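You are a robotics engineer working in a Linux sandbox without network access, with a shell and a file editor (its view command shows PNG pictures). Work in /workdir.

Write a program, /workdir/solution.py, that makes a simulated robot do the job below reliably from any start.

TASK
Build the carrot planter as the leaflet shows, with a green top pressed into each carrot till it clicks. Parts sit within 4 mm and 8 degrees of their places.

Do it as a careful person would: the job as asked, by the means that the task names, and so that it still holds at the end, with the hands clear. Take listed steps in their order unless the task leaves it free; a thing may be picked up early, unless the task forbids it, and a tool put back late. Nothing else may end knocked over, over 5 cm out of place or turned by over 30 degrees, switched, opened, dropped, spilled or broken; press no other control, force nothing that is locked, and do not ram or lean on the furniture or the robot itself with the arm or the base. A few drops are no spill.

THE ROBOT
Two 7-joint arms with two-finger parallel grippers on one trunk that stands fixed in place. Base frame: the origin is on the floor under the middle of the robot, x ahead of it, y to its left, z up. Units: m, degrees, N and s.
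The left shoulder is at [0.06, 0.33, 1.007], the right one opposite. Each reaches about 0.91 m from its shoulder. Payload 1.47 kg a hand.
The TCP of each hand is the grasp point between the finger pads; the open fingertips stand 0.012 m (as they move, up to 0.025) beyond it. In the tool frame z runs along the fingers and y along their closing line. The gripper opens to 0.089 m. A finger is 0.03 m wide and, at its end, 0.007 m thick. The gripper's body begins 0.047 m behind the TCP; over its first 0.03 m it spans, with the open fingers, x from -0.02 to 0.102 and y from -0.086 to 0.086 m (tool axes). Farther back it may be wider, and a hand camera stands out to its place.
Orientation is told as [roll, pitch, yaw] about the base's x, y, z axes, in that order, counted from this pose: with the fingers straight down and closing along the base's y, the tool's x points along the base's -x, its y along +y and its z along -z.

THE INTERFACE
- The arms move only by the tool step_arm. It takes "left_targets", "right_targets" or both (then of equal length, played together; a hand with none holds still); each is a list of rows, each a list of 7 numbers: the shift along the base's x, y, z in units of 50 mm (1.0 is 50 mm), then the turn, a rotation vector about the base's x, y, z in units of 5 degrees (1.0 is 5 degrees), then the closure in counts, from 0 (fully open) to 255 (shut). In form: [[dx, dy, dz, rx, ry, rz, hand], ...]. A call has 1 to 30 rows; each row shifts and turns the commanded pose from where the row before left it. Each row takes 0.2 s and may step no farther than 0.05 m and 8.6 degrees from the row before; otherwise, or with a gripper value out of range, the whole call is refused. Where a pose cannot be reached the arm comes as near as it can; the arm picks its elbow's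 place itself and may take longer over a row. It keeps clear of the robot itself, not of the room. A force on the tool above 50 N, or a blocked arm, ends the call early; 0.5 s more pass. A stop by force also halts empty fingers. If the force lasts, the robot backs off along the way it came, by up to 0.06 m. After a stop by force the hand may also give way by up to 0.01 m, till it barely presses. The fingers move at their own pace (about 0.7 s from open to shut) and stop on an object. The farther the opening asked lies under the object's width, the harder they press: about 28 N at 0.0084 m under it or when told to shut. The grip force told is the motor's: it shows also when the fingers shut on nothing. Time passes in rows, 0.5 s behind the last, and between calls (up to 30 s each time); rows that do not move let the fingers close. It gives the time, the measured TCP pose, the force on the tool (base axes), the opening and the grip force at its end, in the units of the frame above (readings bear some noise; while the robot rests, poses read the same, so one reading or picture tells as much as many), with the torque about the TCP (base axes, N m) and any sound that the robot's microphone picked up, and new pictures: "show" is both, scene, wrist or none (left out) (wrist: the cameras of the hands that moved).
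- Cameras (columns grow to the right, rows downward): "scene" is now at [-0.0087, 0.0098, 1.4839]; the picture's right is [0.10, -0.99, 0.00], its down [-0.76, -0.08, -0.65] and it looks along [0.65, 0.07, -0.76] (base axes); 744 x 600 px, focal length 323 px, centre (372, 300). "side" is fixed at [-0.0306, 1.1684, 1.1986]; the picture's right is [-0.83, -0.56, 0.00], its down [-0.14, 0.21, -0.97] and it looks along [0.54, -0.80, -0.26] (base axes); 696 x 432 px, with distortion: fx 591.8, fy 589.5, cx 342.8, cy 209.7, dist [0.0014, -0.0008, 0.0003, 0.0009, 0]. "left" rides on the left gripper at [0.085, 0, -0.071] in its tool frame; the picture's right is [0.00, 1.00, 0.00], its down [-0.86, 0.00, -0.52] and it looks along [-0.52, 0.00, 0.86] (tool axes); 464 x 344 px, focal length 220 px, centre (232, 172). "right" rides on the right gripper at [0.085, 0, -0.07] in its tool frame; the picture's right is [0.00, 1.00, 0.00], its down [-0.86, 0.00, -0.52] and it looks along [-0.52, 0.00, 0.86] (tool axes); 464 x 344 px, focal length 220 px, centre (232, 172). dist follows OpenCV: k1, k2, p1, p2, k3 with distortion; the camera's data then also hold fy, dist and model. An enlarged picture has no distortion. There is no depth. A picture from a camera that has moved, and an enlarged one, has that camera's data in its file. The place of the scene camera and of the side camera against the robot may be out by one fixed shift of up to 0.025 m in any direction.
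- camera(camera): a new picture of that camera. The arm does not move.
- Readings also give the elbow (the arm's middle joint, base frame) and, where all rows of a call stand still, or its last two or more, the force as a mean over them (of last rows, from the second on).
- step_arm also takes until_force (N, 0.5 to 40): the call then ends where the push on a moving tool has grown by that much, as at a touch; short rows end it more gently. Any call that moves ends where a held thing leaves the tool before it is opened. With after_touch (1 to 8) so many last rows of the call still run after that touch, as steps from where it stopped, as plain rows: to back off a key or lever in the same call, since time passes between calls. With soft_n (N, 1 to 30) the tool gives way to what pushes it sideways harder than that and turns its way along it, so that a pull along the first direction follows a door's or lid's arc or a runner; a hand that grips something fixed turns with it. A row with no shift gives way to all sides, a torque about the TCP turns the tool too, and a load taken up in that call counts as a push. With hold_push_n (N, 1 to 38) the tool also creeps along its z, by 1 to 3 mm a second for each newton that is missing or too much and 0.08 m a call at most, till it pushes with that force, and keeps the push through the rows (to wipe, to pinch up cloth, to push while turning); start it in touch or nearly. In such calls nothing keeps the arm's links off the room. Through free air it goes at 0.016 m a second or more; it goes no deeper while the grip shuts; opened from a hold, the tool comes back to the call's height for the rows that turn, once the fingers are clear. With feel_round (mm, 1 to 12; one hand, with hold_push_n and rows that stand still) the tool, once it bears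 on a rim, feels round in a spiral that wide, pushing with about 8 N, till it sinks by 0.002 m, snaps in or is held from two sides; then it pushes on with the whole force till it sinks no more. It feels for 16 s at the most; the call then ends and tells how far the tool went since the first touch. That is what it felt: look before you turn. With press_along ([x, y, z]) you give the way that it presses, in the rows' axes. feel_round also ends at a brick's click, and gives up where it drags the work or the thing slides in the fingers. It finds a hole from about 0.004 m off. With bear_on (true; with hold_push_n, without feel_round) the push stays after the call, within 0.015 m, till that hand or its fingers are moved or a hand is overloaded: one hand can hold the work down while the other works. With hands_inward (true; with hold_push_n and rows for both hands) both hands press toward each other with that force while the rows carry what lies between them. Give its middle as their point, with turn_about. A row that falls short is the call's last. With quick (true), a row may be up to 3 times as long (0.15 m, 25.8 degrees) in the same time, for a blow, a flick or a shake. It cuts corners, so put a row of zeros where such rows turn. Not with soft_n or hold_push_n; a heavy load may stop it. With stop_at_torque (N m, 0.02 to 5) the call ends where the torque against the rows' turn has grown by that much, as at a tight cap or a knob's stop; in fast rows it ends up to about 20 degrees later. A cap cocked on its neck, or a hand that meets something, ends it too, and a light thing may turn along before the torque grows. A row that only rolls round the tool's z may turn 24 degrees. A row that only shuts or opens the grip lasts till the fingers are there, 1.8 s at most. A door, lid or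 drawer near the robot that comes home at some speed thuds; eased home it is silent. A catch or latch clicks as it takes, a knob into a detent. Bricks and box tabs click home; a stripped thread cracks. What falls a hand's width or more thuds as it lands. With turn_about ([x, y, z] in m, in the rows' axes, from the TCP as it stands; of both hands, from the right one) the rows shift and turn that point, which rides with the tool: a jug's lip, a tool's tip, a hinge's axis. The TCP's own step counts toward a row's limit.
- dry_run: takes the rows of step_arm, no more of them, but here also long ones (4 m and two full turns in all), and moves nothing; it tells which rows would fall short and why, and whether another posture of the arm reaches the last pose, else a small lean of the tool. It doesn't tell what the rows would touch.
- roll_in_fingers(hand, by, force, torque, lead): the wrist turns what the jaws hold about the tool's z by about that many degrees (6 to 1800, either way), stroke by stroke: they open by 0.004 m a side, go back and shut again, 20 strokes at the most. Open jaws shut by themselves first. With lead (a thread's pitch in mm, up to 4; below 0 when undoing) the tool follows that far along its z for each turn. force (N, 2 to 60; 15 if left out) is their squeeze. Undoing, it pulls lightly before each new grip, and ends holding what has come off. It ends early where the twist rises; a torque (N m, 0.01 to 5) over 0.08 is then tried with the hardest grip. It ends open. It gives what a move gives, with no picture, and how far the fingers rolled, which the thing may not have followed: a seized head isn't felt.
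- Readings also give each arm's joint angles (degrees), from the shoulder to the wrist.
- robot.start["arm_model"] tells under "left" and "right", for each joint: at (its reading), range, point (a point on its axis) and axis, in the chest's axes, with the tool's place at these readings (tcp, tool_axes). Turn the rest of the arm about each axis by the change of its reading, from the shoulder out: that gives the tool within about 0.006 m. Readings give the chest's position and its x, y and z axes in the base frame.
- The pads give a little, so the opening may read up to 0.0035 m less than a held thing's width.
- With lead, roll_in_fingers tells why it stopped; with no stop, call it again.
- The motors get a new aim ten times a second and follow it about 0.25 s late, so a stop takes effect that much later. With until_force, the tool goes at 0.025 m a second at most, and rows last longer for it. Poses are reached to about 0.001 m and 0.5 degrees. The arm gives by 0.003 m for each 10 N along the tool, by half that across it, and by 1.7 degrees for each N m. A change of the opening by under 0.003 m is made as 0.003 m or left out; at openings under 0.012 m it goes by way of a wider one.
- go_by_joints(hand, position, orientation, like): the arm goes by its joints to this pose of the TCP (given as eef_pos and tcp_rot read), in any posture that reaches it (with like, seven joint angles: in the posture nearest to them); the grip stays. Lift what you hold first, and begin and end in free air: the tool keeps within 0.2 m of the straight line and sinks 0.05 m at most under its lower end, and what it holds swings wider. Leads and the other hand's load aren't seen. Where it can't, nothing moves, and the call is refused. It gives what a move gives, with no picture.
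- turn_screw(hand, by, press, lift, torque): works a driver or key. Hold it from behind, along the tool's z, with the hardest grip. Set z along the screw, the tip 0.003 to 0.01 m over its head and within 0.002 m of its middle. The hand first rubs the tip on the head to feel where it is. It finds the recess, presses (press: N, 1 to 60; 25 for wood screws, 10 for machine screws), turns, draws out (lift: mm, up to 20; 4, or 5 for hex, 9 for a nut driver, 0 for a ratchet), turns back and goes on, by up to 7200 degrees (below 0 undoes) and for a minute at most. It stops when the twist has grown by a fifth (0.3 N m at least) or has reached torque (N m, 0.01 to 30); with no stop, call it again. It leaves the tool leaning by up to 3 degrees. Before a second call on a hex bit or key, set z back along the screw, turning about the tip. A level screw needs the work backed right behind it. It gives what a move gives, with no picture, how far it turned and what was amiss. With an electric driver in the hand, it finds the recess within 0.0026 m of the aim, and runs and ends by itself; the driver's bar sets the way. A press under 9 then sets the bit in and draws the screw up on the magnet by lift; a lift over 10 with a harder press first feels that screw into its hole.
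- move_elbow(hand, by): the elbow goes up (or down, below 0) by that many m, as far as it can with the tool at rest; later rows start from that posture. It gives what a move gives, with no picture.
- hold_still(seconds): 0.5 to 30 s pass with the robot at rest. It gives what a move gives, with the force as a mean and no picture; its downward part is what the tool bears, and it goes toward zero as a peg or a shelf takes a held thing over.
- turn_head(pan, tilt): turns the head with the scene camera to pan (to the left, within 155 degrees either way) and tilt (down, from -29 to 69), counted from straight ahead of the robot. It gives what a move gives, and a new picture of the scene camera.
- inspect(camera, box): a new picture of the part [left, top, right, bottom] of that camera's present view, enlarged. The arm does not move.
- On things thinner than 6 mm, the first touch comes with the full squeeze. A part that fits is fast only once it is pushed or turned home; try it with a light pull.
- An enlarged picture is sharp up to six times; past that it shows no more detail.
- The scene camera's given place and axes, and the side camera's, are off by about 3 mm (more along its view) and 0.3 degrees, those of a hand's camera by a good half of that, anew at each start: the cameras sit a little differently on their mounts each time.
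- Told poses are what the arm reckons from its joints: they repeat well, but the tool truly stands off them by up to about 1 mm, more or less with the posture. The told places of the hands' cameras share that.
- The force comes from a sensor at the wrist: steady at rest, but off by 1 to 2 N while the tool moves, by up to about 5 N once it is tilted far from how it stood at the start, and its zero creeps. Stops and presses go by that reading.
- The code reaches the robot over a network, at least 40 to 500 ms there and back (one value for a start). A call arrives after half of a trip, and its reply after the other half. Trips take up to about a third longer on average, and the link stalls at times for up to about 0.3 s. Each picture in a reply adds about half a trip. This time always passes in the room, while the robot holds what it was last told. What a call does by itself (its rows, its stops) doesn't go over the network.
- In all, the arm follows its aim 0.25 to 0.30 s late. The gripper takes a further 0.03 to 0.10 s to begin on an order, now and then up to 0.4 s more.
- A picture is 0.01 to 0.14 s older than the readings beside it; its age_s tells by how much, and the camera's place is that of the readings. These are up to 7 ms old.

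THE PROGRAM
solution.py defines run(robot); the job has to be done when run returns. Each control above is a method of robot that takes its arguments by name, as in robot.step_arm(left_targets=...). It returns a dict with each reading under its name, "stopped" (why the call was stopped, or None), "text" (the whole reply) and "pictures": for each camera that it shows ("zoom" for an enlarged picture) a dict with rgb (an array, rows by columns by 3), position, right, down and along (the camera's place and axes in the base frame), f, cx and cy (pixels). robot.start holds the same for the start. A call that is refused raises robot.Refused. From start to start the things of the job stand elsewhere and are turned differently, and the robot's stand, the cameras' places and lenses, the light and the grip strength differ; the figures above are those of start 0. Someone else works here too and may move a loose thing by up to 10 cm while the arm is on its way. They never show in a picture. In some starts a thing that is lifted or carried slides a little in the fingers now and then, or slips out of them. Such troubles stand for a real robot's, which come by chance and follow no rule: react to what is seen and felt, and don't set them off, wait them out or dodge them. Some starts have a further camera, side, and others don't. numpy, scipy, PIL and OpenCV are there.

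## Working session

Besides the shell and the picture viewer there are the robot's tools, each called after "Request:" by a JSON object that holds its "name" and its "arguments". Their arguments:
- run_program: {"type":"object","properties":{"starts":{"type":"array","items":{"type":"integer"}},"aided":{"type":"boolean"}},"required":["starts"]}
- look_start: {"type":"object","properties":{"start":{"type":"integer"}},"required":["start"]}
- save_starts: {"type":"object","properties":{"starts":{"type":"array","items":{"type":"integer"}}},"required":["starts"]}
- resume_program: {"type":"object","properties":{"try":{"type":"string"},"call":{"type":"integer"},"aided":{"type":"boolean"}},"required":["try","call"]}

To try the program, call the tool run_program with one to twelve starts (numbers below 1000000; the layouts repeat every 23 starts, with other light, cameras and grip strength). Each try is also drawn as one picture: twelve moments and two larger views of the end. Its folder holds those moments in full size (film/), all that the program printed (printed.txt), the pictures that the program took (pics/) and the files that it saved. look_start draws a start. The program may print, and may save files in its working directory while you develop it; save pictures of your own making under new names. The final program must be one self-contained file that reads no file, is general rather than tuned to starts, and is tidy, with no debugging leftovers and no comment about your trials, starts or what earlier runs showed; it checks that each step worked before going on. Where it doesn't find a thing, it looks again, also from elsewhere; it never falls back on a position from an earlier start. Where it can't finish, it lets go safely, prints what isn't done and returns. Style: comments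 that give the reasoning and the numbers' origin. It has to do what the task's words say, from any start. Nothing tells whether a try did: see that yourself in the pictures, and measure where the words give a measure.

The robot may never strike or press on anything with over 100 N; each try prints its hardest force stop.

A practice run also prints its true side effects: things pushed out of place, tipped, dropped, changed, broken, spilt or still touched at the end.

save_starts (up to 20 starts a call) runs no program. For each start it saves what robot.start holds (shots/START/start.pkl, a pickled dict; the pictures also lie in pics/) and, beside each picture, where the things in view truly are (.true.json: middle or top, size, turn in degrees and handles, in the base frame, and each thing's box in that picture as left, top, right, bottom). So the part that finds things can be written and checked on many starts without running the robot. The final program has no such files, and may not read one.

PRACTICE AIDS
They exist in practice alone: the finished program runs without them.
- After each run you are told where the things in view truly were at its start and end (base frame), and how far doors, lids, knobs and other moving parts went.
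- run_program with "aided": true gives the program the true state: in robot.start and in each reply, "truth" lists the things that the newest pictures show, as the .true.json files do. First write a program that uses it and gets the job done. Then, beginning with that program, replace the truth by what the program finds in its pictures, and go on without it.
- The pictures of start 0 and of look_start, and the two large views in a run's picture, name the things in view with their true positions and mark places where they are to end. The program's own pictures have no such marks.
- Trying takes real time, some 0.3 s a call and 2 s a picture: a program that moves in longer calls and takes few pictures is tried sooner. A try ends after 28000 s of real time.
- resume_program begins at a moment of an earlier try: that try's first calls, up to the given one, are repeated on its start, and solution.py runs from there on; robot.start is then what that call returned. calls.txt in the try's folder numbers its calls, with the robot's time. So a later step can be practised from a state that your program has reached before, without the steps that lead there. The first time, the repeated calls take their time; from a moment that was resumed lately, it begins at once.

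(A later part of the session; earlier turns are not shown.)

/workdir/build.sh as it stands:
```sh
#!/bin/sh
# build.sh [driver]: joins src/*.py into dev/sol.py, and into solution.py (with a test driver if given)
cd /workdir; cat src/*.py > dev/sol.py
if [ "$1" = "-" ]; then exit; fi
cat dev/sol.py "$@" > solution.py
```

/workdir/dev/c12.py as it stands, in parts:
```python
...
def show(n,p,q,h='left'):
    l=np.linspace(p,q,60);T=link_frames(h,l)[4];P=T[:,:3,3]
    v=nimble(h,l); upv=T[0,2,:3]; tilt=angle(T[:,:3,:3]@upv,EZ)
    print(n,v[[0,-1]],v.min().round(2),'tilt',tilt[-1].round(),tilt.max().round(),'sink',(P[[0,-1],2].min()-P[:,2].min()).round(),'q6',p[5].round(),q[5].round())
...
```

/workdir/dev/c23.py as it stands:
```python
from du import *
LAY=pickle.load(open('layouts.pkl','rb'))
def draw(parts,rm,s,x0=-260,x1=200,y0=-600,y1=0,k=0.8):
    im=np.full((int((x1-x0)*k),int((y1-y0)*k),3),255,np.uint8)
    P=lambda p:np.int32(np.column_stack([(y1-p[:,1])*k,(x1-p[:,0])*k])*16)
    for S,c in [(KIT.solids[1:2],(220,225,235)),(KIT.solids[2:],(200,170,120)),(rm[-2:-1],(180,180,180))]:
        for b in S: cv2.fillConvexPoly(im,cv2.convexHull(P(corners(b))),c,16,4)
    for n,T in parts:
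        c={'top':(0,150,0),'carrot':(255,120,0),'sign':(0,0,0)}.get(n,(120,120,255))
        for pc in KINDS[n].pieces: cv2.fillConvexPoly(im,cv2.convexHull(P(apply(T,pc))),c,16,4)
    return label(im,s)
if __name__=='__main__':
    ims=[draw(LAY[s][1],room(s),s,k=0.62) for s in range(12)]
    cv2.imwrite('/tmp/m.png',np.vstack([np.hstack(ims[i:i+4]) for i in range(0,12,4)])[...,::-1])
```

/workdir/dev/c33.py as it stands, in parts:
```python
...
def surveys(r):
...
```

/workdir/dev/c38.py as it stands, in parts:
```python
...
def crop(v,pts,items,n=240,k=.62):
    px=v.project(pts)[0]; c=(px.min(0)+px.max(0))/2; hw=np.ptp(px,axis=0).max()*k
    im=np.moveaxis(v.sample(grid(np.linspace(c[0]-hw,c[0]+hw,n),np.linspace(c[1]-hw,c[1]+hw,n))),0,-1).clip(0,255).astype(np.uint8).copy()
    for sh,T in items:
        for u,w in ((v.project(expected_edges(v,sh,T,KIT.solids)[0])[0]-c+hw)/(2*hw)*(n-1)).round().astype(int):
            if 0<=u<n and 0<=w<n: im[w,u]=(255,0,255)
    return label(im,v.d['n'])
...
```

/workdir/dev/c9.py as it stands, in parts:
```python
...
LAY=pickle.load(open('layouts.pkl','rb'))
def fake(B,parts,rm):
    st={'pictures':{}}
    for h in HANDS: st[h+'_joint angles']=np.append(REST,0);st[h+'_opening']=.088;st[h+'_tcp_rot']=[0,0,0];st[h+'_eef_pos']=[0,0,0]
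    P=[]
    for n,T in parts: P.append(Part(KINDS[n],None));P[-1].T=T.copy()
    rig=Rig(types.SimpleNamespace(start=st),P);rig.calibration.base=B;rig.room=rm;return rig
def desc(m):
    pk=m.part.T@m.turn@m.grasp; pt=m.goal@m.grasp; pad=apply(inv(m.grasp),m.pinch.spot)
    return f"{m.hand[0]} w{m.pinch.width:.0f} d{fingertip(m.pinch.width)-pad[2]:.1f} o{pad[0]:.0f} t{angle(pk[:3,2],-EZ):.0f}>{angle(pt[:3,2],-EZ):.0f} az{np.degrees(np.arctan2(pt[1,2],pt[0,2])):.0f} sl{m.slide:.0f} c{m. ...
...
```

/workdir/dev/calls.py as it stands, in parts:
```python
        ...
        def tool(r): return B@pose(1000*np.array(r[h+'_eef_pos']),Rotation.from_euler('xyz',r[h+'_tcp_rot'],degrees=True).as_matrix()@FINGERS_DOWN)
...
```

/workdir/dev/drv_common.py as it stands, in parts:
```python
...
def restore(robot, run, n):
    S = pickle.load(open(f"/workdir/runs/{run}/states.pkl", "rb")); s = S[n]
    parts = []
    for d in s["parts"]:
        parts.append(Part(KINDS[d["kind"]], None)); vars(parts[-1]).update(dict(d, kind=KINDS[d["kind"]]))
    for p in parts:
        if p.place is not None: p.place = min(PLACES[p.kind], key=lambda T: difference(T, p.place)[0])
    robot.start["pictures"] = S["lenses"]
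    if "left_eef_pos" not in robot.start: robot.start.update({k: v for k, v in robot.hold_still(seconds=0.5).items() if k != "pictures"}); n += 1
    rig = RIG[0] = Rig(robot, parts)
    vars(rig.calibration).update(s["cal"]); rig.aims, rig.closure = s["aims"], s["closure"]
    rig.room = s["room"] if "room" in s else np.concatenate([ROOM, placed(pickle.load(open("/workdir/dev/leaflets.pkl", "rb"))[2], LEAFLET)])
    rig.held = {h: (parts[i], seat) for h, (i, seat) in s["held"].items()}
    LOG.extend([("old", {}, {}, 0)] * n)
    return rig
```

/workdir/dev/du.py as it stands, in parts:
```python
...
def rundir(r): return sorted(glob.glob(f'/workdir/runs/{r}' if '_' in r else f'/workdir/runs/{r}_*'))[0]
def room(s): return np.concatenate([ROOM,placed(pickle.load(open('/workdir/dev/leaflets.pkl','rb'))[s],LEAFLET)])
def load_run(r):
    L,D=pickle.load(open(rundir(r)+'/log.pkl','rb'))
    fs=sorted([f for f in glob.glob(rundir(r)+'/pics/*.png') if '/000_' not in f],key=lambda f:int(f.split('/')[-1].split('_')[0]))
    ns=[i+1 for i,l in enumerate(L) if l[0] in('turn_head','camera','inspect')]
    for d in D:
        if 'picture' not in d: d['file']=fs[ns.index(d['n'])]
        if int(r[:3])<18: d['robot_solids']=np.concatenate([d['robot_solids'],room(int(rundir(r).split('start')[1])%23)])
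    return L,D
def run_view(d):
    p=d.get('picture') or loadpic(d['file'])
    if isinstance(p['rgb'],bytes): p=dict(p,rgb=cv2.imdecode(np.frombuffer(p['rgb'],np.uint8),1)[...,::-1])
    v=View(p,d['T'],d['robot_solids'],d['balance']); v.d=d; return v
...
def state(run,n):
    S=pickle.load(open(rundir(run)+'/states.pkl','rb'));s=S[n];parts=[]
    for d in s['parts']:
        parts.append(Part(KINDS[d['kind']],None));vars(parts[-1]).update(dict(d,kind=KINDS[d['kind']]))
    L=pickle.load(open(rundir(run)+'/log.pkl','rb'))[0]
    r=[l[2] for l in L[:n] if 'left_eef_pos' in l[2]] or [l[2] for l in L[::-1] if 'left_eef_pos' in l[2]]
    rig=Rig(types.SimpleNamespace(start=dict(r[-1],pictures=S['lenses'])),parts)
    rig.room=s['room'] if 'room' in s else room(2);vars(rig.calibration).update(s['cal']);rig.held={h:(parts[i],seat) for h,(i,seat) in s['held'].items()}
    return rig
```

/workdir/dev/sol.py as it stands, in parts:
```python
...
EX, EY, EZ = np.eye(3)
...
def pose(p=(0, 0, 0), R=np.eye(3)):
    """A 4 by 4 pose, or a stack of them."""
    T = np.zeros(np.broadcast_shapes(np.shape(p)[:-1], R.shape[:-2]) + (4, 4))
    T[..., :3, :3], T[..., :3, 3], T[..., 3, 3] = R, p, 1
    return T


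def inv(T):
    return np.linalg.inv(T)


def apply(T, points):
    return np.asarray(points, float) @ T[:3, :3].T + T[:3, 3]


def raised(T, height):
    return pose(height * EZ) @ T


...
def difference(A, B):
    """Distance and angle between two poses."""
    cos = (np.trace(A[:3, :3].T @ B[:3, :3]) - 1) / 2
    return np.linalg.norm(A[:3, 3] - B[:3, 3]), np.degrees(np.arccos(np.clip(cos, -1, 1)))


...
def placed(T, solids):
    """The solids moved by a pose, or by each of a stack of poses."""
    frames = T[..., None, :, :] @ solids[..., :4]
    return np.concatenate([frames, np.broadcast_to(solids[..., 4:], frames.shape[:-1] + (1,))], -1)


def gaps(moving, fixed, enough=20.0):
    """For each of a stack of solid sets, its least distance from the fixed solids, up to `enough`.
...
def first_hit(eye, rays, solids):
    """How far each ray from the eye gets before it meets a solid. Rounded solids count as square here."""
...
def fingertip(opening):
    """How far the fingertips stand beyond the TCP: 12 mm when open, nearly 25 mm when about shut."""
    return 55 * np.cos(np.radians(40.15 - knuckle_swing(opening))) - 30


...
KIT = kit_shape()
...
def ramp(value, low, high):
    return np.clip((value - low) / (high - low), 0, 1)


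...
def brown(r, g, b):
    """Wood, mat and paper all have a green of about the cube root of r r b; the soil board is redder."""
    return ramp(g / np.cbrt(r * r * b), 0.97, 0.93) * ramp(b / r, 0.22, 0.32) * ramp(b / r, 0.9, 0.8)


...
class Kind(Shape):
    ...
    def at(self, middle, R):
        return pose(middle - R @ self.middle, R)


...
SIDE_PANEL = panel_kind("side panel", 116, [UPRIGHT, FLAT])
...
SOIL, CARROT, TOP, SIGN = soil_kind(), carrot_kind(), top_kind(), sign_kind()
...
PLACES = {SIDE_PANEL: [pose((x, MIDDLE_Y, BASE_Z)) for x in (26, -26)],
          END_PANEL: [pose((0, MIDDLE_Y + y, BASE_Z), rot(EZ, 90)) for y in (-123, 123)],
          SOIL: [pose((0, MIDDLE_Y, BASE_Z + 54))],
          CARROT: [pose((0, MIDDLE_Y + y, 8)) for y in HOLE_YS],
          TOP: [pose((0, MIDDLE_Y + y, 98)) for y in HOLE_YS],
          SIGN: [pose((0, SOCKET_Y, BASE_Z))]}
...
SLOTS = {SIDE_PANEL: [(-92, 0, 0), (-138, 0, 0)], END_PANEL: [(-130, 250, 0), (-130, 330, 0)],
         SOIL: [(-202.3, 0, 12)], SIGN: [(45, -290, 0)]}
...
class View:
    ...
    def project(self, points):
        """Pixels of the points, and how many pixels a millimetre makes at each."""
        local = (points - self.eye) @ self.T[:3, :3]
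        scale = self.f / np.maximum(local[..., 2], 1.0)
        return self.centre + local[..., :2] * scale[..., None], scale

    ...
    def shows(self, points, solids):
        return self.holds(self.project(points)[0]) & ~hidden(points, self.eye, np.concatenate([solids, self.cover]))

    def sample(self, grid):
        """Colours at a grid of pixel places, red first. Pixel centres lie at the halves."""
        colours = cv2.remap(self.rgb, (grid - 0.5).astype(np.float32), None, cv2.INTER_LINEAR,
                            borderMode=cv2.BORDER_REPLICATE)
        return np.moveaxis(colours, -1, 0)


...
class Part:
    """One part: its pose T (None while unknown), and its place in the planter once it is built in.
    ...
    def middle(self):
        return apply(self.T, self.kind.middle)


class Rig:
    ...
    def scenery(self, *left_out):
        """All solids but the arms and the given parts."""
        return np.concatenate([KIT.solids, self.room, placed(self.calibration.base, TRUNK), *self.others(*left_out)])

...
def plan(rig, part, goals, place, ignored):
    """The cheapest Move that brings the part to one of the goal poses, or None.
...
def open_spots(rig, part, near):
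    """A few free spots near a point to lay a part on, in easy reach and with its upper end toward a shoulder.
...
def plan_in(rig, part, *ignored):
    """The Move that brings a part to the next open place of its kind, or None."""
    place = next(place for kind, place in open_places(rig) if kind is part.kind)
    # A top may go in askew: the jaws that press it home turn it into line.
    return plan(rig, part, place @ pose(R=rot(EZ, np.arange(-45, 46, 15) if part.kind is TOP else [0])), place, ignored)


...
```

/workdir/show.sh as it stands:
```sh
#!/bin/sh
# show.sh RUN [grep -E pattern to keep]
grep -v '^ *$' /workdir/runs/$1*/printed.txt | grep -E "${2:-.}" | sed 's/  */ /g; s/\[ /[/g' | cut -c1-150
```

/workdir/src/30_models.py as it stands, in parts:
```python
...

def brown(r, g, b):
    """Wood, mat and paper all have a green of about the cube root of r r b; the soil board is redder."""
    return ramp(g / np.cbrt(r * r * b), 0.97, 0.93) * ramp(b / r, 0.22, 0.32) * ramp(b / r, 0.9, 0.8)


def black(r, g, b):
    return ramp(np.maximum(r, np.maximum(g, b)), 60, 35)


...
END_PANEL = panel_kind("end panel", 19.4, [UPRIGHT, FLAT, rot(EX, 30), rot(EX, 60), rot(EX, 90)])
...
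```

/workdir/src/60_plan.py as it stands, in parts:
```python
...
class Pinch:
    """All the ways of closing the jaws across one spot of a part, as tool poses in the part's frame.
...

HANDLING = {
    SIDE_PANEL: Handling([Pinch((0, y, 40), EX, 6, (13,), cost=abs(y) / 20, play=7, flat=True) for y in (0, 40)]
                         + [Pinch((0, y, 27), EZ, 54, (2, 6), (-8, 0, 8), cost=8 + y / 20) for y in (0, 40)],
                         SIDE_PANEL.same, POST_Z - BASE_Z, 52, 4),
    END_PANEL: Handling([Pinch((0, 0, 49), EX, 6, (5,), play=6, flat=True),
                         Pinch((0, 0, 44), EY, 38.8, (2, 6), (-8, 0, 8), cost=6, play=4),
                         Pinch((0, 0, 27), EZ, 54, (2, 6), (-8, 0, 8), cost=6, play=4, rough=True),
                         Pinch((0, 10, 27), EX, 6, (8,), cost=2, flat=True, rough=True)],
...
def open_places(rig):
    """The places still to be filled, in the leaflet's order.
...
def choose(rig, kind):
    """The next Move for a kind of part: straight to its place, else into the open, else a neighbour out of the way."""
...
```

View /tmp/m.png

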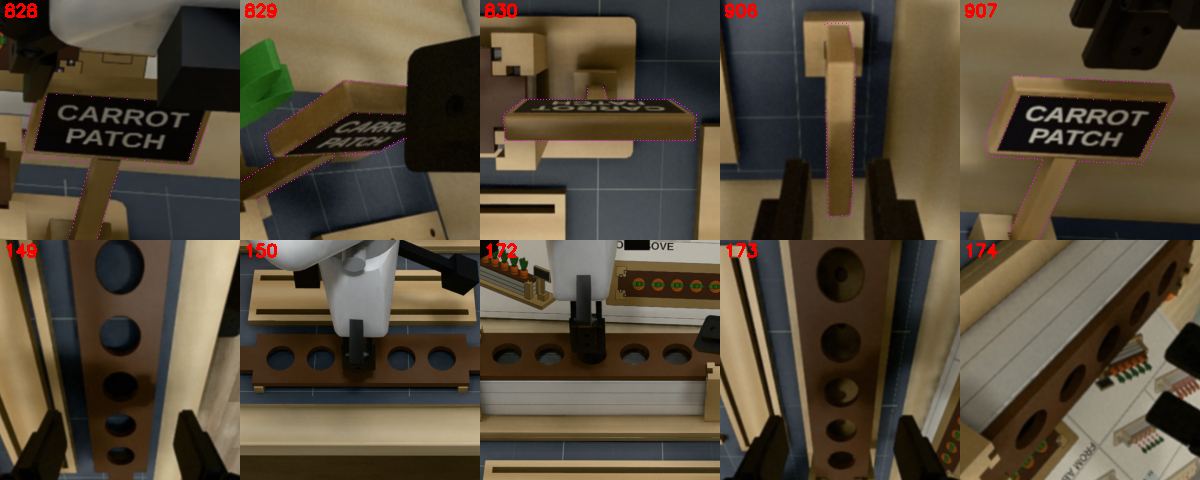

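```bash
cd /workdir/dev; cat > c39.py <<'E'
from c33 import *
import os
out=[]
for r in sorted(os.path.basename(x) for x in glob.glob('/workdir/runs/008_*')+glob.glob('/workdir/runs/02[356]_*')):
    L,S=surveys(r); ds=S[0]; rec={}
    for d in ds:
        v=run_view(d); T=pose(SLOTS[SOIL][0]); col,rays,depths=v.sparse; col=col.reshape(3,-1)
        pts=np.array([(x,y,8) for x in (-24,-20,20,24) for y in range(-105,106,5)],float)+SLOTS[SOIL][0]
        S_=np.concatenate([KIT.solids]+[placed(pose(p),SIDE_PANEL.solids) for p in SLOTS[SIDE_PANEL]])
        pts=pts[v.shows(pts+EZ,S_)]
        dd=np.array(depths+[first_hit(v.eye,rays,placed(T,SOIL.solids))]); beh=dd.argmin(0)
        e=rec.setdefault(d['camera'],[[],[]])
        if len(pts) and v.project(pts)[1].mean()>0.55: e[0].append(v.sample(v.project(pts)[0][None])[:,0])
        e[1].append(col[:,(beh==1)|(beh==3)][:,::7])
    for c,(a,b) in rec.items():
        if a: out.append((r,c,np.hstack(a),np.hstack(b)))
pickle.dump(out,open('/tmp/soil.pkl','wb'))
E
python c39.py; cat > c40.py <<'E'
from du import *
out=pickle.load(open('/tmp/soil.pkl','rb'))
hue=lambda r,g,b:(r-g)/np.maximum(r-b,1)
A=np.array([[*np.percentile(hue(*a),[25,50]),*np.percentile(hue(*b),[50,90]),np.median(a[0]),np.median(a[0]-a[2]),np.median(a[1]),brown(*a).mean(),brown(*b).mean()] for r,c,a,b in out])
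print(len(A));print(np.percentile(A,[0,5,25,50,75,95,100],axis=0))
for lo,hi in ((.42,.48),(.44,.5),(.40,.46)):
  for gl in (100,130):
    f=lambda r,g,b:ramp(hue(r,g,b),lo,hi)*ramp(r-b,6,14)*ramp(r-b,100,80)*ramp(g,gl+20,gl)
    print(lo,hi,gl,np.percentile([f(*a).mean() for r,c,a,b in out],[0,5,25,50]),np.percentile([f(*b).mean() for r,c,a,b in out],[50,75,95,100]))
E
python c40.py
```

```text
66
[[  0.54   0.55   0.26   0.38  85.16  33.13  60.32   0.94   0.  ]
 [  0.55   0.56   0.32   0.39  90.23  33.9   62.44   0.98   0.  ]
 [  0.58   0.59   0.33   0.39  95.31  39.06  67.83   1.     0.  ]
 [  0.59   0.6    0.34   0.4  101.23  45.18  72.66   1.     0.  ]
 [  0.6    0.61   0.35   0.4  111.65  47.8   88.07   1.     0.  ]
 [  0.63   0.63   0.36   0.41 122.4   52.46  98.36   1.     0.01]
 [  0.65   0.65   0.36   0.42 127.75  58.07 101.27   1.     0.01]]
0.42 0.48 100 [0.9  0.99 1.   1.  ] [0.   0.01 0.01 0.02]
0.42 0.48 130 [0.99 1.   1.   1.  ] [0.01 0.01 0.02 0.02]
0.44 0.5 100 [0.9  0.99 1.   1.  ] [0.   0.01 0.01 0.01]
0.44 0.5 130 [0.99 1.   1.   1.  ] [0.   0.01 0.01 0.01]
0.4 0.46 100 [0.9  0.99 1.   1.  ] [0.01 0.02 0.02 0.03]
0.4 0.46 130 [0.99 1.   1.   1.  ] [0.01 0.02 0.03 0.04]
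```

```bash
cd /workdir && python - <<'E'
p='src/30_models.py'; s=open(p).read()
old=s[s.index("def brown("):s.index("def black(")]
s=s.replace(old,'''def brown(r, g, b):
    """The soil board is duller than a carrot, and redder in hue (0.5 to 0.65) than the wood (up to 0.42)."""
    return ramp((r - g) / np.maximum(r - b, 1), 0.42, 0.48) * ramp(r - b, 6, 14) * ramp(r - b, 100, 80)


''')
open(p,'w').write(s)
E
./build.sh -; ./show.sh 026_start35 | sed -n '/^391/,/^417/p'; cd dev; cat > c41.py <<'E'
from c23 import *
from c9 import desc
ims=[]
for n in (151,178,209,391):
    rig=state('026_start35',n)
    part=[p for p in rig.parts if p.kind is END_PANEL and p.place is None][0]; part.tries=0
    ims.append(draw([(p.kind.name,p.T) for p in rig.parts if p.T is not None],rig.room,n,-260,100,80,420,.8))
    t=time.time(); m=plan_in(rig,part); print(n,part.middle,part.T[2,:3],'in',m and desc(m)); m=plan(rig,part,open_spots(rig,part,part.middle),None,()); print('aside',m and desc(m),m and m.goal[:3,3],m and plan_in(rig,Part(END_PANEL,m.goal),part),time.time()-t)
cv2.imwrite('/tmp/m.png',np.hstack(ims)[...,::-1])
E
python c41.py a
```

```text
391 end panel [-92. 160. 4.] l w39 d2.0 o-0 tilt 9>80 az-90 slide 40 cost 51.9 886.7
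 [396] seen 2v 95/99 end panel [-101.4 185.5 3.2] tilt 90.0 share 0.92 moved [0.5 0.6 -1.2] [-0.9 -0.2 -0.5] err [0.38 -0.1 -0.7 ] 90
 [399] short by [-0.4 0.4 0.1] [0. -0.2 1. ] [0. 0. -1.]
 [400] gripped 38.7 38.8 [-2.1 -1.3 3.4]
 [401] lifted 38.7
 [405] observer True
 [407] in hand 2v 1 end panel [-0.4 -105.2 110. ] tilt 0.4 share 0.94 moved [0.6 -0.4 0.7] [-0.3 -0.3 0.6] err [0.41 0.04 0.11] 179
 [410] in hand 2v 1 end panel [-0.5 -102.3 84.5] tilt 0.2 share 0.84 moved [0.3 0.2 -0.4] [0.1 -0. 0.1] err [-0.53 -0.47 -0.39] 179
 [412] ENTER True [0. 0.] -4.47 0.2
 [414] down 39.43 40.0 [1.4 1. 2.8]
 [417] seen 1v 5/7 end panel [-0. -102.7 16.4] tilt 0.5 share 0.55 moved [-0. 0.3 0.4] [-0.5 0.1 0. ] err [-0.05 0.49 -0.55] 180
417 soil board [-202. 0. 16.] r w58 d8.0 o0 tilt 0>0 az-90 slide 0 cost 2.8 931.5
151 [-88.72 248.11   3.47] [-1.   -0.    0.03] in None
aside None None None 0.22862696647644043
178 [-93.29 227.58   3.45] [-1.    0.01  0.02] in None
aside l w54 d2.0 o0 t1>0 az-156 sl0 c12.0 [-80.42 191.18   3.  ] Move(part=<sol.Part object at 0x7f43c85fd950>, hand='left', pinch=<sol.Pinch object at 0x7f43c86768d0>, turn=array([[-1., -0.,  0.,  0.],
       [ 0., -1.,  0.,  0.],
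       [ 0.,  0.,  1.,  0.],
       [ 0.,  0.,  0.,  1.]]), grasp=array([[-0.,  0., -1., 22.],
       [ 0.,  1.,  0.,  0.],
       [ 1.,  0., -0., 52.],
       [ 0.,  0.,  0.,  1.]]), goal=array([[  0.,  -1.,   0.,   0.],
       [  1.,   0.,   0., 143.],
       [  0.,   0.,   1.,  16.],
       [  0.,   0.,   0.,   1.]]), slide=np.float64(34.285714285714285), place=array([[  0.,  -1.,   0.,   0.],
       [  1.,   0.,   0., 143.],
       [  0.,   0.,   1.,  16.],
       [  0.,   0.,   0.,   1.]]), chains=[array([[-36.41,  48.61,  77.48, 118.62, -55.54,  62.65, -90.5 ],
       [-32.18,  52.58,  69.95, 119.13, -61.92,  57.74, -87.5 ],
       [-36.31,  49.94,  77.45, 118.63, -57.  ,  62.97, -89.75]]), array([[ -20.14,   54.05,   21.48,   93.88,   71.15,   82.25, -143.  ],
       [ -16.94,   54.38,   25.11,   94.99,   73.96,   76.45, -143.75],
       [ -19.91,   46.93,   28.64,   98.55,   74.41,   76.15, -139.25]])], cost=np.float64(32.534903106303986), origin=None) 0.39539456367492676
209 [-96.1  186.54   3.47] [-1.    0.01  0.  ] in None
aside l w54 d2.0 o0 t1>0 az-156 sl0 c13.9 [-80.42 191.18   3.  ] Move(part=<sol.Part object at 0x7f43e208a250>, hand='left', pinch=<sol.Pinch object at 0x7f43c86768d0>, turn=array([[-1., -0.,  0.,  0.],
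       [ 0., -1.,  0.,  0.],
       [ 0.,  0.,  1.,  0.],
       [ 0.,  0.,  0.,  1.]]), grasp=array([[-0.,  0., -1., 22.],
       [ 0.,  1.,  0.,  0.],
       [ 1.,  0., -0., 52.],
       [ 0.,  0.,  0.,  1.]]), goal=array([[  0.,  -1.,   0.,   0.],
       [  1.,   0.,   0., 143.],
       [  0.,   0.,   1.,  16.],
       [  0.,   0.,   0.,   1.]]), slide=np.float64(34.285714285714285), place=array([[  0.,  -1.,   0.,   0.],
       [  1.,   0.,   0., 143.],
       [  0.,   0.,   1.,  16.],
       [  0.,   0.,   0.,   1.]]), chains=[array([[  14.6 ,   15.84,   17.44,  122.74,   -6.98,   42.33, -122.75],
       [  16.48,   22.73,   15.05,  123.86,  -10.19,   34.54, -120.5 ],
       [  15.34,   16.36,   16.64,  122.92,   -6.98,   41.58, -122.75]]), array([[ -16.25,   53.02,   16.33,   93.67,   74.34,   85.2 , -143.75],
       [ -12.37,   52.93,   19.05,   94.78,   77.78,   80.04, -144.5 ],
       [ -14.77,   45.23,   21.88,   98.35,   78.12,   79.84, -140.  ]])], cost=np.float64(32.0108872049463), origin=None) 0.5087563991546631
391 [-91.54 159.96   4.01] [-1.    0.01 -0.02] in l w39 d2.0 o-0 t9>80 az-90 sl40 c30.8
aside l w39 d2.0 o0 t1>0 az54 sl0 c11.6 [-82.93 153.94   3.  ] Move(part=<sol.Part object at 0x7f43c2860150>, hand='left', pinch=<sol.Pinch object at 0x7f43c86768d0>, turn=array([[1., 0., 0., 0.],
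       [0., 1., 0., 0.],
       [0., 0., 1., 0.],
       [0., 0., 0., 1.]]), grasp=array([[-0.,  0., -1., 22.],
       [ 0.,  1.,  0.,  0.],
       [ 1.,  0., -0., 52.],
       [ 0.,  0.,  0.,  1.]]), goal=array([[  0.,  -1.,   0.,   0.],
       [  1.,   0.,   0., 143.],
       [  0.,   0.,   1.,  16.],
       [  0.,   0.,   0.,   1.]]), slide=np.float64(34.285714285714285), place=array([[  0.,  -1.,   0.,   0.],
       [  1.,   0.,   0., 143.],
       [  0.,   0.,   1.,  16.],
       [  0.,   0.,   0.,   1.]]), chains=[array([[ 15.09,  17.62,  11.78, 119.63,  -5.18,  43.21, 131.5 ],
       [ 16.12,  24.25,  10.42, 120.78,  -7.33,  35.54, 133.  ],
       [ 15.54,  18.15,  11.3 , 119.81,  -5.18,  42.48, 131.5 ]]), array([[ -16.28,   53.  ,   16.37,   93.7 ,   74.33,   85.18, -143.75],
       [ -12.41,   52.91,   19.1 ,   94.81,   77.76,   80.02, -144.5 ],
       [ -14.8 ,   45.2 ,   21.91,   98.37,   78.12,   79.83, -140.  ]])], cost=np.float64(32.27599220160917), origin=None) 0.4867732524871826
```

View /tmp/m.png

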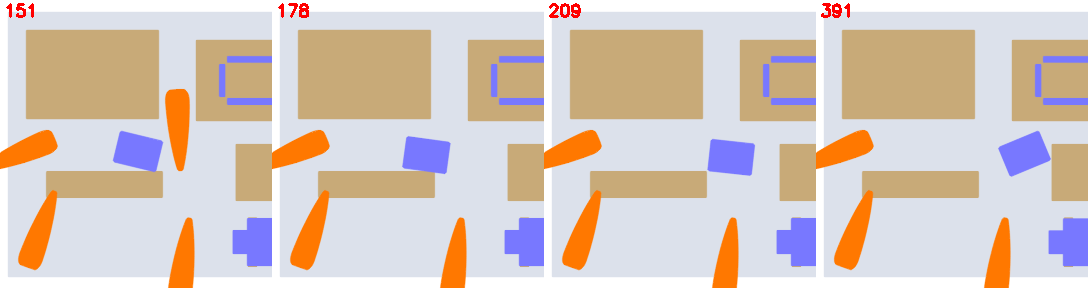

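```bash
cd /workdir && python - <<'E'
p='src/60_plan.py'; s=open(p).read()
s=s.replace("Pinch((0, y, 27), EZ, 54, (2, 6), (-8, 0, 8), cost=8 + y / 20)","Pinch((0, y, 27), EZ, 54, (2, 6), TO_CORNER, 8 + y / 20)")
s=s.replace("Pinch((0, 0, 44), EY, 38.8, (2, 6), (-8, 0, 8), cost=6, play=4)","Pinch((0, 0, 46), EY, 38.8, (2, 6), TO_CORNER, cost=6, play=4)")
s=s.replace("Pinch((0, 0, 27), EZ, 54, (2, 6), (-8, 0, 8), cost=6","Pinch((0, 0, 27), EZ, 54, (2, 6), TO_CORNER, cost=6")
s=s.replace("HANDLING = {","# With the corner of its pads, a slanting hand still gets at the edges of a board that lies flat.\nTO_CORNER = (-12.5, -7, 0, 7, 12.5)\nHANDLING = {")
open(p,'w').write(s)
p='dev/du.py'; s=open(p).read()
s=s.replace("    L=pickle.load(open(rundir(run)+'/log.pkl','rb'))[0]\n    r=","    for p in parts:\n        if p.place is not None: p.place=min(PLACES[p.kind],key=lambda T:difference(T,p.place)[0])\n    L=pickle.load(open(rundir(run)+'/log.pkl','rb'))[0]\n    r=")
open(p,'w').write(s)
E
./build.sh -; cd dev; cat > c42.py <<'E'
# makes drop cases
from c9 import *
R=np.random.default_rng(int(sys.argv[2]))
def settle_(kind,T,obs):
    for size in np.tile(np.geomspace(6,0.15,35),3):
        st=R.normal(size=(120,2,3))*size*R.random((120,1,1)); st[:,0,:2]*=0.6; st[:,0,2]=-abs(st[:,0,2])*R.random(120); st[0]=0
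        m=apply(T,kind.middle); C=pose(m+st[:,0],Rotation.from_rotvec(st[:,1]/min(kind.radius,40)*R.random((120,3))).as_matrix())@pose(-m)@T
        ok=gaps(placed(C,kind.solids),obs,1)>-0.15; ok[0]=True
        T=C[np.argmin(np.where(ok,st[:,0,2]+0.12*np.linalg.norm(st[:,0,:2],axis=1),9))]
    return T
cases=[]
for kind,n in ((SIDE_PANEL,10),(END_PANEL,14),(SOIL,8),(CARROT,14),(TOP,14),(SIGN,8)):
  for k in range(n):
    s=int(R.integers(13)); rig=fake(*LAY[s],room(s)); left=int(R.integers(len(PLACES[kind])))+1
    while True:
        kd,place=open_places(rig)[0]; P=[p for p in rig.parts if p.kind is kd and p.place is None]
        if kd is kind and len(P)==left: break
        P[0].T=P[0].place=place
    p=P[0]; f=R.uniform(0.05,0.75); m=p.middle*(1-f)+f*place[:3,3]+R.normal(0,12,3); m[2]=40
    Rm=Rotation.from_rotvec(R.normal(0,1,3)*((0.1,0.8,0.15) if kind in (SIDE_PANEL,SOIL) else 1)).as_matrix()@p.T[:3,:3]
    T=kind.at(m,Rm); obs=rig.scenery(p)
    while gaps(placed(T,kind.solids),obs,1)<0.5: T=raised(T,5)
    p.T=settle_(kind,T,obs)
    cases.append((s,kind.name,rig.parts.index(p),[(q.kind.name,q.T) for q in rig.parts],[q.place is not None for q in rig.parts]))
pickle.dump(cases,open(f'drops{sys.argv[2]}.pkl','wb'))
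E
time (python c42.py a 1 & python c42.py a 2; wait)
cat > c43.py <<'E'
# plans drop cases: c43.py a KIND
from c9 import *
from c23 import draw
def cases(name): return [c for k in (1,2) for c in pickle.load(open(f'drops{k}.pkl','rb')) if c[1]==name]
def case_rig(c):
    s,name,i,parts,built=c; rig=fake(LAY[s][0],parts,room(s))
    for p,b in zip(rig.parts,built):
        if b: p.place=min(PLACES[p.kind],key=lambda T:difference(T,p.T)[0])
    part=rig.parts[i]
    return rig,part
if __name__=='__main__':
 for name in sys.argv[2:]:
  ims=[]
  for k,c in enumerate(cases(name)):
    rig,part=case_rig(c); kind=part.kind
    # the others of its kind go in first, if they can
    for q in rig.parts:
        if q.kind is kind and q is not part and q.place is None:
            pl=open_places(rig)[0][1]
            if gaps(placed(pl,kind.solids),part.solids)>0 and gaps(q.solids,part.solids)>0.5: q.T=q.place=pl
    im=draw([(p.kind.name,p.T) for p in rig.parts],rig.room,k,-260,100,-420,420,.4); out=[]; t=time.time(); z=part.middle.round(); up=part.T[2,:3].round(1)
    for step in range(6):
        m=choose(rig,kind)
        if not m: out.append('FAIL');break
        out.append('sh' if isinstance(m,Shove) else f"{'*'*(m.place is None)}{m.part.kind.name[0]}{m.pinch.width:.0f}:{m.cost:.0f}")
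        m.part.T=m.goal
        if not isinstance(m,Shove) and m.place is not None:
            m.part.T=m.part.place=m.place
            if m.part is part: break
    else: out.append('LOOP')
    bad=out[-1] in('FAIL','LOOP')
    print(f"{k}:"+(f"L{c[0]}{z}{up}" if bad else ''),*out,end=' | ',flush=True)
    if bad: ims.append(im)
  print()
  if ims:
    ims+=[ims[0]*0]*(-len(ims)%3); cv2.imwrite(f'/tmp/f_{name[:3]}.png',np.vstack([np.hstack(ims[i:i+3]) for i in range(0,len(ims),3)])[...,::-1])
E
(timeout 500 python c43.py a "side panel" "soil board" > /tmp/o1) & timeout 500 python c43.py a "end panel" sign > /tmp/o2; wait; cat /tmp/o1; echo; cat /tmp/o2
```

```text
0: s6:6 | 1: s6:3 s6:5 | 2: s54:39 | 3: s6:3 | 4: s54:40 | 5:L0[-76.  -3.  12.][0.9 0.  0.3] *c26:8 FAIL | 6: s6:5 | 7: s54:40 | 8: sh s54:44 | 9: s54:40 | 10: s54:39 | 11:L2[-79.   2.  13.][0.9 0.  0.4] sh sh sh sh sh sh LOOP | 12:L5[-56.   1.  26.][-0.4  0.   0.9] sh sh sh sh sh FAIL | 13: s54:39 | 14: s6:3 | 15: s6:3 | 16:L3[-77.   0.  12.][0.9 0.  0.3] *c29:7 sh sh sh sh FAIL | 17: s54:39 | 18: s6:7 | 19:L3[-63.  19.  24.][-0.6  0.   0.8] *c29:7 sh sh sh sh sh LOOP | 
0: s58:6 | 1: s58:6 | 2:L6[-79.  13.  14.][-0.3 -0.   1. ] sh sh sh sh sh FAIL | 3: s58:13 | 4: s58:5 | 5: s58:5 | 6: s58:6 | 7: s58:5 | 8: s58:8 | 9: s58:5 | 10: s58:9 | 11: s58:5 | 12:L8[-66.  34.  18.][ 0.1 -0.   1. ] sh sh sh sh sh sh LOOP | 13:L1[-87.  -1.  14.][-0.  0.  1.] sh sh sh sh sh sh LOOP | 14:L11[-105.    6.   39.][ 1.  -0.   0.3] *c29:4 FAIL | 15: s58:5 | 

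0: *e54:16 e39:31 | 1: *e54:17 e39:31 | 2: *e54:19 e39:35 | 3: e39:32 | 4: e39:30 | 5: sh *c29:10 *e39:20 e39:31 | 6: *e54:17 e39:32 | 7: *e54:14 e39:32 | 8: *c26:19 e39:24 | 9: e39:30 | 10: e39:37 | 11: *c26:8 *e54:15 e39:33 | 12: e39:26 | 13:L6[-73.  -9.  10.][0.9 0.3 0.1] FAIL | 14: sh *e54:13 e39:31 | 15: sh *e54:12 e39:32 | 16: e39:36 | 17: e39:29 | 18: e39:33 | 19: *e54:18 e39:31 | 20: e39:28 | 21: sh *e54:14 e39:31 | 22: sh *e54:14 e39:31 | 23: *e39:16 e39:34 | 24:L8[-1. 47. 35.][-0.4 -0.9  0. ] FAIL | 25: e39:34 | 26: e39:31 | 27: *c26:10 e39:37 | 
0: s10:21 | 1: s10:15 | 2: s10:13 | 3: s10:18 | 4: s72:17 | 5: sh s10:13 | 6: s10:12 | 7: s10:17 | 8: s10:7 | 9: s10:11 | 10: s10:7 | 11: s10:8 | 12: s10:18 | 13: s10:16 | 14: s10:6 | 15: sh s72:13 | 
real	0m13.645s
user	0m26.058s
sys	0m0.219s
```

```bash
cd /workdir/dev; (timeout 560 python c43.py a carrot > /tmp/o1) & timeout 560 python c43.py a top > /tmp/o2; wait; cat /tmp/o1; echo; cat /tmp/o2; cd ..; for r in 015_start2 023_start9 026_start31 026_start35; do python - $r <<'E'
import pickle,sys
L=pickle.load(open(f'/workdir/runs/{sys.argv[1]}/log.pkl','rb'))[0]
for i,l in enumerate(L):
    if l[0]=='go_by_joints' and (not l[2] and i and any((L[j][2].get('left_gripper_force',0)>10 or L[j][2].get('right_gripper_force',0)>10) for j in (i-1,)) and L[i+1][0]!='go_by_joints' or 'left the tool' in str(l[2].get('stopped'))): print(sys.argv[1],i+1,[x[0][:4] for x in L[i-3:i+2]])
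E
done
```

```text
0: c29:10 | 1: c29:11 | 2: c29:9 | 3: c29:8 | 4: c29:10 | 5: c29:13 | 6: c29:10 | 7: c29:11 | 8: *c26:10 c29:10 | 9: c29:18 | 10: *c29:7 c29:12 | 11: c29:19 | 12: c29:17 | 13: *c26:10 c29:10 | 14: c29:17 | 15:L11[69. 87. 12.][0.5 0.9 0.1] sh sh FAIL | 16: c29:12 | 17: c29:9 | 18: *c29:13 c29:9 | 19: c29:8 | 20: c29:11 | 21: c29:16 | 22: *c26:8 c29:10 | 23: sh *c18:11 c29:10 | 24: c29:10 | 25: *c26:17 c29:10 | 26: c29:8 | 27: c29:13 | 

0: *t33:17 t32:9 | 1: t32:16 | 2:L10[   4. -138.   51.][0.  1.  0.3] FAIL | 3: *s10:14 t32:14 | 4: *t33:17 t32:10 | 5:L2[ -66. -129.   11.][-0.8  0.6  0.1] FAIL | 6: t32:12 | 7: t32:18 | 8: *t3:15 t32:9 | 9: t32:20 | 10: *t3:14 t32:11 | 11: *t14:14 t32:10 | 12: t32:16 | 13:L2[  -0. -291.   12.][-0.4 -0.9  0.2] *s10:14 FAIL | 14: *t60:17 t32:10 | 15: sh t8:7 | 16: t32:11 | 17: sh t8:8 | 18: *t3:13 t32:11 | 19: t32:13 | 20: t32:12 | 21:L5[  69. -113.    6.][-1.  -0.1 -0.1] FAIL | 22: t32:18 | 23: *t60:9 t32:12 | 24: *t3:14 t32:10 | 25: t32:22 | 26: t8:12 | 27: *t60:13 t32:10 | 
015_start2 247 ['step', 'step', 'step', 'go_b']
026_start35 100 ['step', 'step', 'step', 'go_b', 'step']
```

```bash
cd /workdir/dev; python - <<'E'
import cv2,numpy as np
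a,b=cv2.imread('/tmp/f_top.png'),cv2.imread('/tmp/f_car.png'); a[144:,336:672]=b[:,:336]; cv2.imwrite('/tmp/m.png',a)
E
python calls.py 026_start31 419 423 | cut -c1-170; python calls.py 026_start35 98 101 | cut -c1-170; python calls.py 015_start2 245 247 | cut -c1-170; cat > c44.py <<'E'
from du import *
from c38 import crop
ims=[]
for r,n in (('026_start30',483),('026_start33',507),('026_start35',754)):
    import subprocess; print(subprocess.getoutput(f"/workdir/show.sh {r} | grep -A3 '^{n} '"))
    L,D=load_run(r); d=[d for d in D if d['n']>n][0]; v=run_view(d)
    k=[i for i in range(n,n+14) if L[i][0]=='step_arm' and L[i][1].get('right_targets',[[0]*7])[0][6]==255][0]
    rig=state(r,n); rig.readings=L[k-1][2]; tool=rig.tool('right'); p=min(rig.parts,key=lambda p:np.linalg.norm(p.middle-tool[:3,3]))
    print('tips z',apply(tool,[(x,y,fingertip(60)) for x in(-15,15) for y in (-30,30)])[:,2],'ends in tool',apply(inv(tool)@p.T,[(0,0,0),(0,0,60)])-[0,0,fingertip(60)],p.T[2])
    ims.append(crop(v,apply(p.T,TOP.corners),[(TOP,p.T)],300,1.2))
cv2.imwrite('/tmp/m2.png',np.hstack(ims)[...,::-1])
E
python c44.py; cd ..; for r in runs/02[356]*; do ./show.sh ${r#runs/} | grep -A4 "ASIDE top.* w60" | grep -E "ASIDE|gripped" | tr '\n' ' ' | sed 's/ASIDE top//g; s/ cost [0-9. ]*//g'; echo; done
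```

```text
419 step r t675.9 at [ 15.9 -365.9 47.8] n2 ask [ 0.7 0.6 -7.9] [0. 0. 0.] got [ 0.7 0.4 -7.8] [0. 0. 0.] until=8 F[ 0.3 0. -0.4] o37.9
420 step r t679.4 at [ 17.7 -364.8 26.2] n14 ask [ 2.2 1.5 -21.8] [0. 0. 0.] got [ 1.8 1.1 -21.6] [0. 0. 0.] until=2.5 F[ 0.3 0.2 -0.3] o37.9
421 step r t680.4 at [ 17.8 -365.1 26.6] n1 ask [0. 0. 0.] [0. 0. 0.] got [ 0.1 -0.3 0.4] [-0.1 -0.1 -0. ] F[ 0.5 -0.5 0.6] o31.7
423 step r t683.4 at [ 18. -365. 61.6] n1 ask [0. 0. 0.] [0. 0. 0.] got [ 0.2 0.1 35. ] [0.1 0.1 0. ] F[ 0.3 0.1 -0.3] o6.0
98 step l t176.7 at [-130. 330.6 68.6] n1 ask [0. 0. 0.] [0. 0. 0.] got [0. 0. 0.] [0. 0. 0.] F[-0.2 0.4 0.1] o6.1
99 step l t179.6 at [-129.9 330.6 118.8] n11 ask [ 0. -0. 50.] [0. 0. 0.] got [ 0.1 -0. 50.2] [-0.1 0.4 -0. ] until=20 F[-0.3 0.1 -0.1] o6.1
101 step l t183.6 at [-81.5 265.9 228.3] n1 ask [0. 0. 0.] [0. 0. 0.] got [ 48.4 -64.7 109.5] [ 6.4 4.3 -109.6] F[-0. 0.2 0.2] o6.1
245 step l t425.0 at [-278.8 297.1 27.6] n1 ask [0. 0. 0.] [0. 0. 0.] got [-0.2 -0.1 0.1] [ 0.1 0. -0.1] F[-0.2 -0.5 0.3] o28.5
246 step l t428.0 at [-279. 297.3 77.2] n11 ask [-0. 0. 50.] [0. 0. 0.] got [-0.2 0.1 49.6] [-0. 0. 0.1] until=15 F[-0.5 -0.4 -0.5] o28.5
247 go_b l t430.0 at [-180.5 203.4 136.2] q [-53. -0. 44. 138. 51. 40. -2.] dq 22.5 F[ 0.1 -2. 1.2] o0.0 STOP
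483 ASIDE top [-147. -291. 6.] r w60 d5.0 o0 tilt 2>3 az23 slide 2 cost 11.7 753.5
 [488] seen 2v 97/97 top [-146.8 -321.5 6.8] tilt 92.3 share 0.95 moved [0.5 -0.1 -0.2] [-0.2 0.5 0.4] err [-0.08 -0.23 -0.42] 93
 [491] short by [-0.1 0.1 0.6] [-1.5 -0.6 0.5] [0. 0. -1.]
 [492] gripped 0.0 60 [-3.3 2.9 7.3]
tips z [ 2.24 -0.34  2.36 -0.22] ends in tool [[  0.59 -29.95  -4.69]
 [  0.01  30.05  -5.14]] [-1.   -0.02 -0.04  6.99]
507 ASIDE top [91. -357. 2.] r w60 d2.0 o-6 tilt 7>21 az-45 slide 2 cost 14.4 838.7
 [513] seen 2v 91/91 top [96.9 -327.2 -1.1] tilt 84.7 share 0.79 moved [0.7 -0.1 -0.4] [-0.8 -0.3 -1. ] err [-0.44 -0.08 0.47] 85
 [516] short by [-0. -0.1 0.6] [0.1 -0.4 0.5] [0. 0. 0.]
 [517] gripped 45.2 60 [-0.8 1.5 5.4]
tips z [-0.33  0.6  -3.89 -2.96] ends in tool [[ -1.84 -29.5   -1.19]
 [-10.54  29.8   -4.04]] [-0.89 -0.45  0.08 -0.7 ]
754 ASIDE top [102. -326. -2.] r w60 d2.0 o6 tilt 15>11 az137 slide 0 cost 12.3 1453.1
 [760] seen 2v 75/76 top [88.8 -299.6 -0.4] tilt 93.3 share 0.89 moved [0.8 0.2 -0.6] [-0.2 -1.7 -1.1] err [0.58 -0.54 -1.01] 93
 [763] short by [0.4 0.3 0. ] [0.5 0.6 0.2] [0. 0. -1.]
 [764] gripped 49.9 60 [3.3 1. 5.7]
tips z [ 2.21 -1.09 -3.21 -6.51] ends in tool [[ -0.61 -29.92  -0.63]
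 [ 10.86  28.97  -1.49]] [-0.99 -0.07 -0.07  0.22]
726  [-0. -299. 6.] r w60 d3.5 o0 tilt 4>3 az33 slide 0[734] gripped 59.2 60 [0.3 -0.1 2.5] 
559  [2. -305. 6.] r w60 d3.5 o-0 tilt 4>3 az83 slide 0[568] gripped 59.2 60 [-0.7 0.7 -1.1] 

484  [-152. -305. 6.] r w60 d3.5 o0 tilt 3>3 az16 slide 0[492] gripped 60.0 60 [0. 0. 0.5] 
686  [89. -303. 3.] r w60 d2.0 o-6 tilt 14>40 az-56 slide 5[694] gripped 59.9 60 [-0.1 -0. 1.4] 
380  [-152. -277. 6.] r w60 d5.0 o0 tilt 3>3 az127 slide 2[390] gripped 59.3 60 [-0.2 1.6 3.9] 447  [-8. -358. 7.] r w60 d2.0 o6 tilt 11>10 az-150 slide 0[457] gripped 59.3 60 [0.5 -0.9 2. ] 545  [94. -246. 1.] r w60 d2.0 o6 tilt 2>20 az-4 slide 2[555] gripped 60.1 60 [0.2 0.3 2.2] 631  [0. -288. 7.] r w60 d5.0 o-6 tilt 5>3 az33 slide 2[639] gripped 59.3 60 [-0.6 -0.7 2.4] 
605  [5. -302. 6.] r w60 d3.5 o0 tilt 4>3 az13 slide 0[613] gripped 59.2 60 [-0.3 0.1 0.4] 
483  [-147. -291. 6.] r w60 d5.0 o0 tilt 2>3 az23 slide 2[492] gripped 0.0 60 [-3.3 2.9 7.3] 
601  [104. -370. -2.] r w60 d3.5 o0 tilt 4>3 az-110 slide 0[610] gripped 59.3 60 [-0.4 -0.5 2.1] 
438  [95. -255. 2.] r w60 d3.5 o0 tilt 10>11 az143 slide 2[447] gripped 59.2 60 [0.2 1.3 2. ] 507  [91. -357. 2.] r w60 d2.0 o-6 tilt 7>21 az-45 slide 2[517] gripped 45.2 60 [-0.8 1.5 5.4] 
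754  [102. -326. -2.] r w60 d2.0 o6 tilt 15>11 az137 slide 0[764] gripped 49.9 60 [3.3 1. 5.7] 
```

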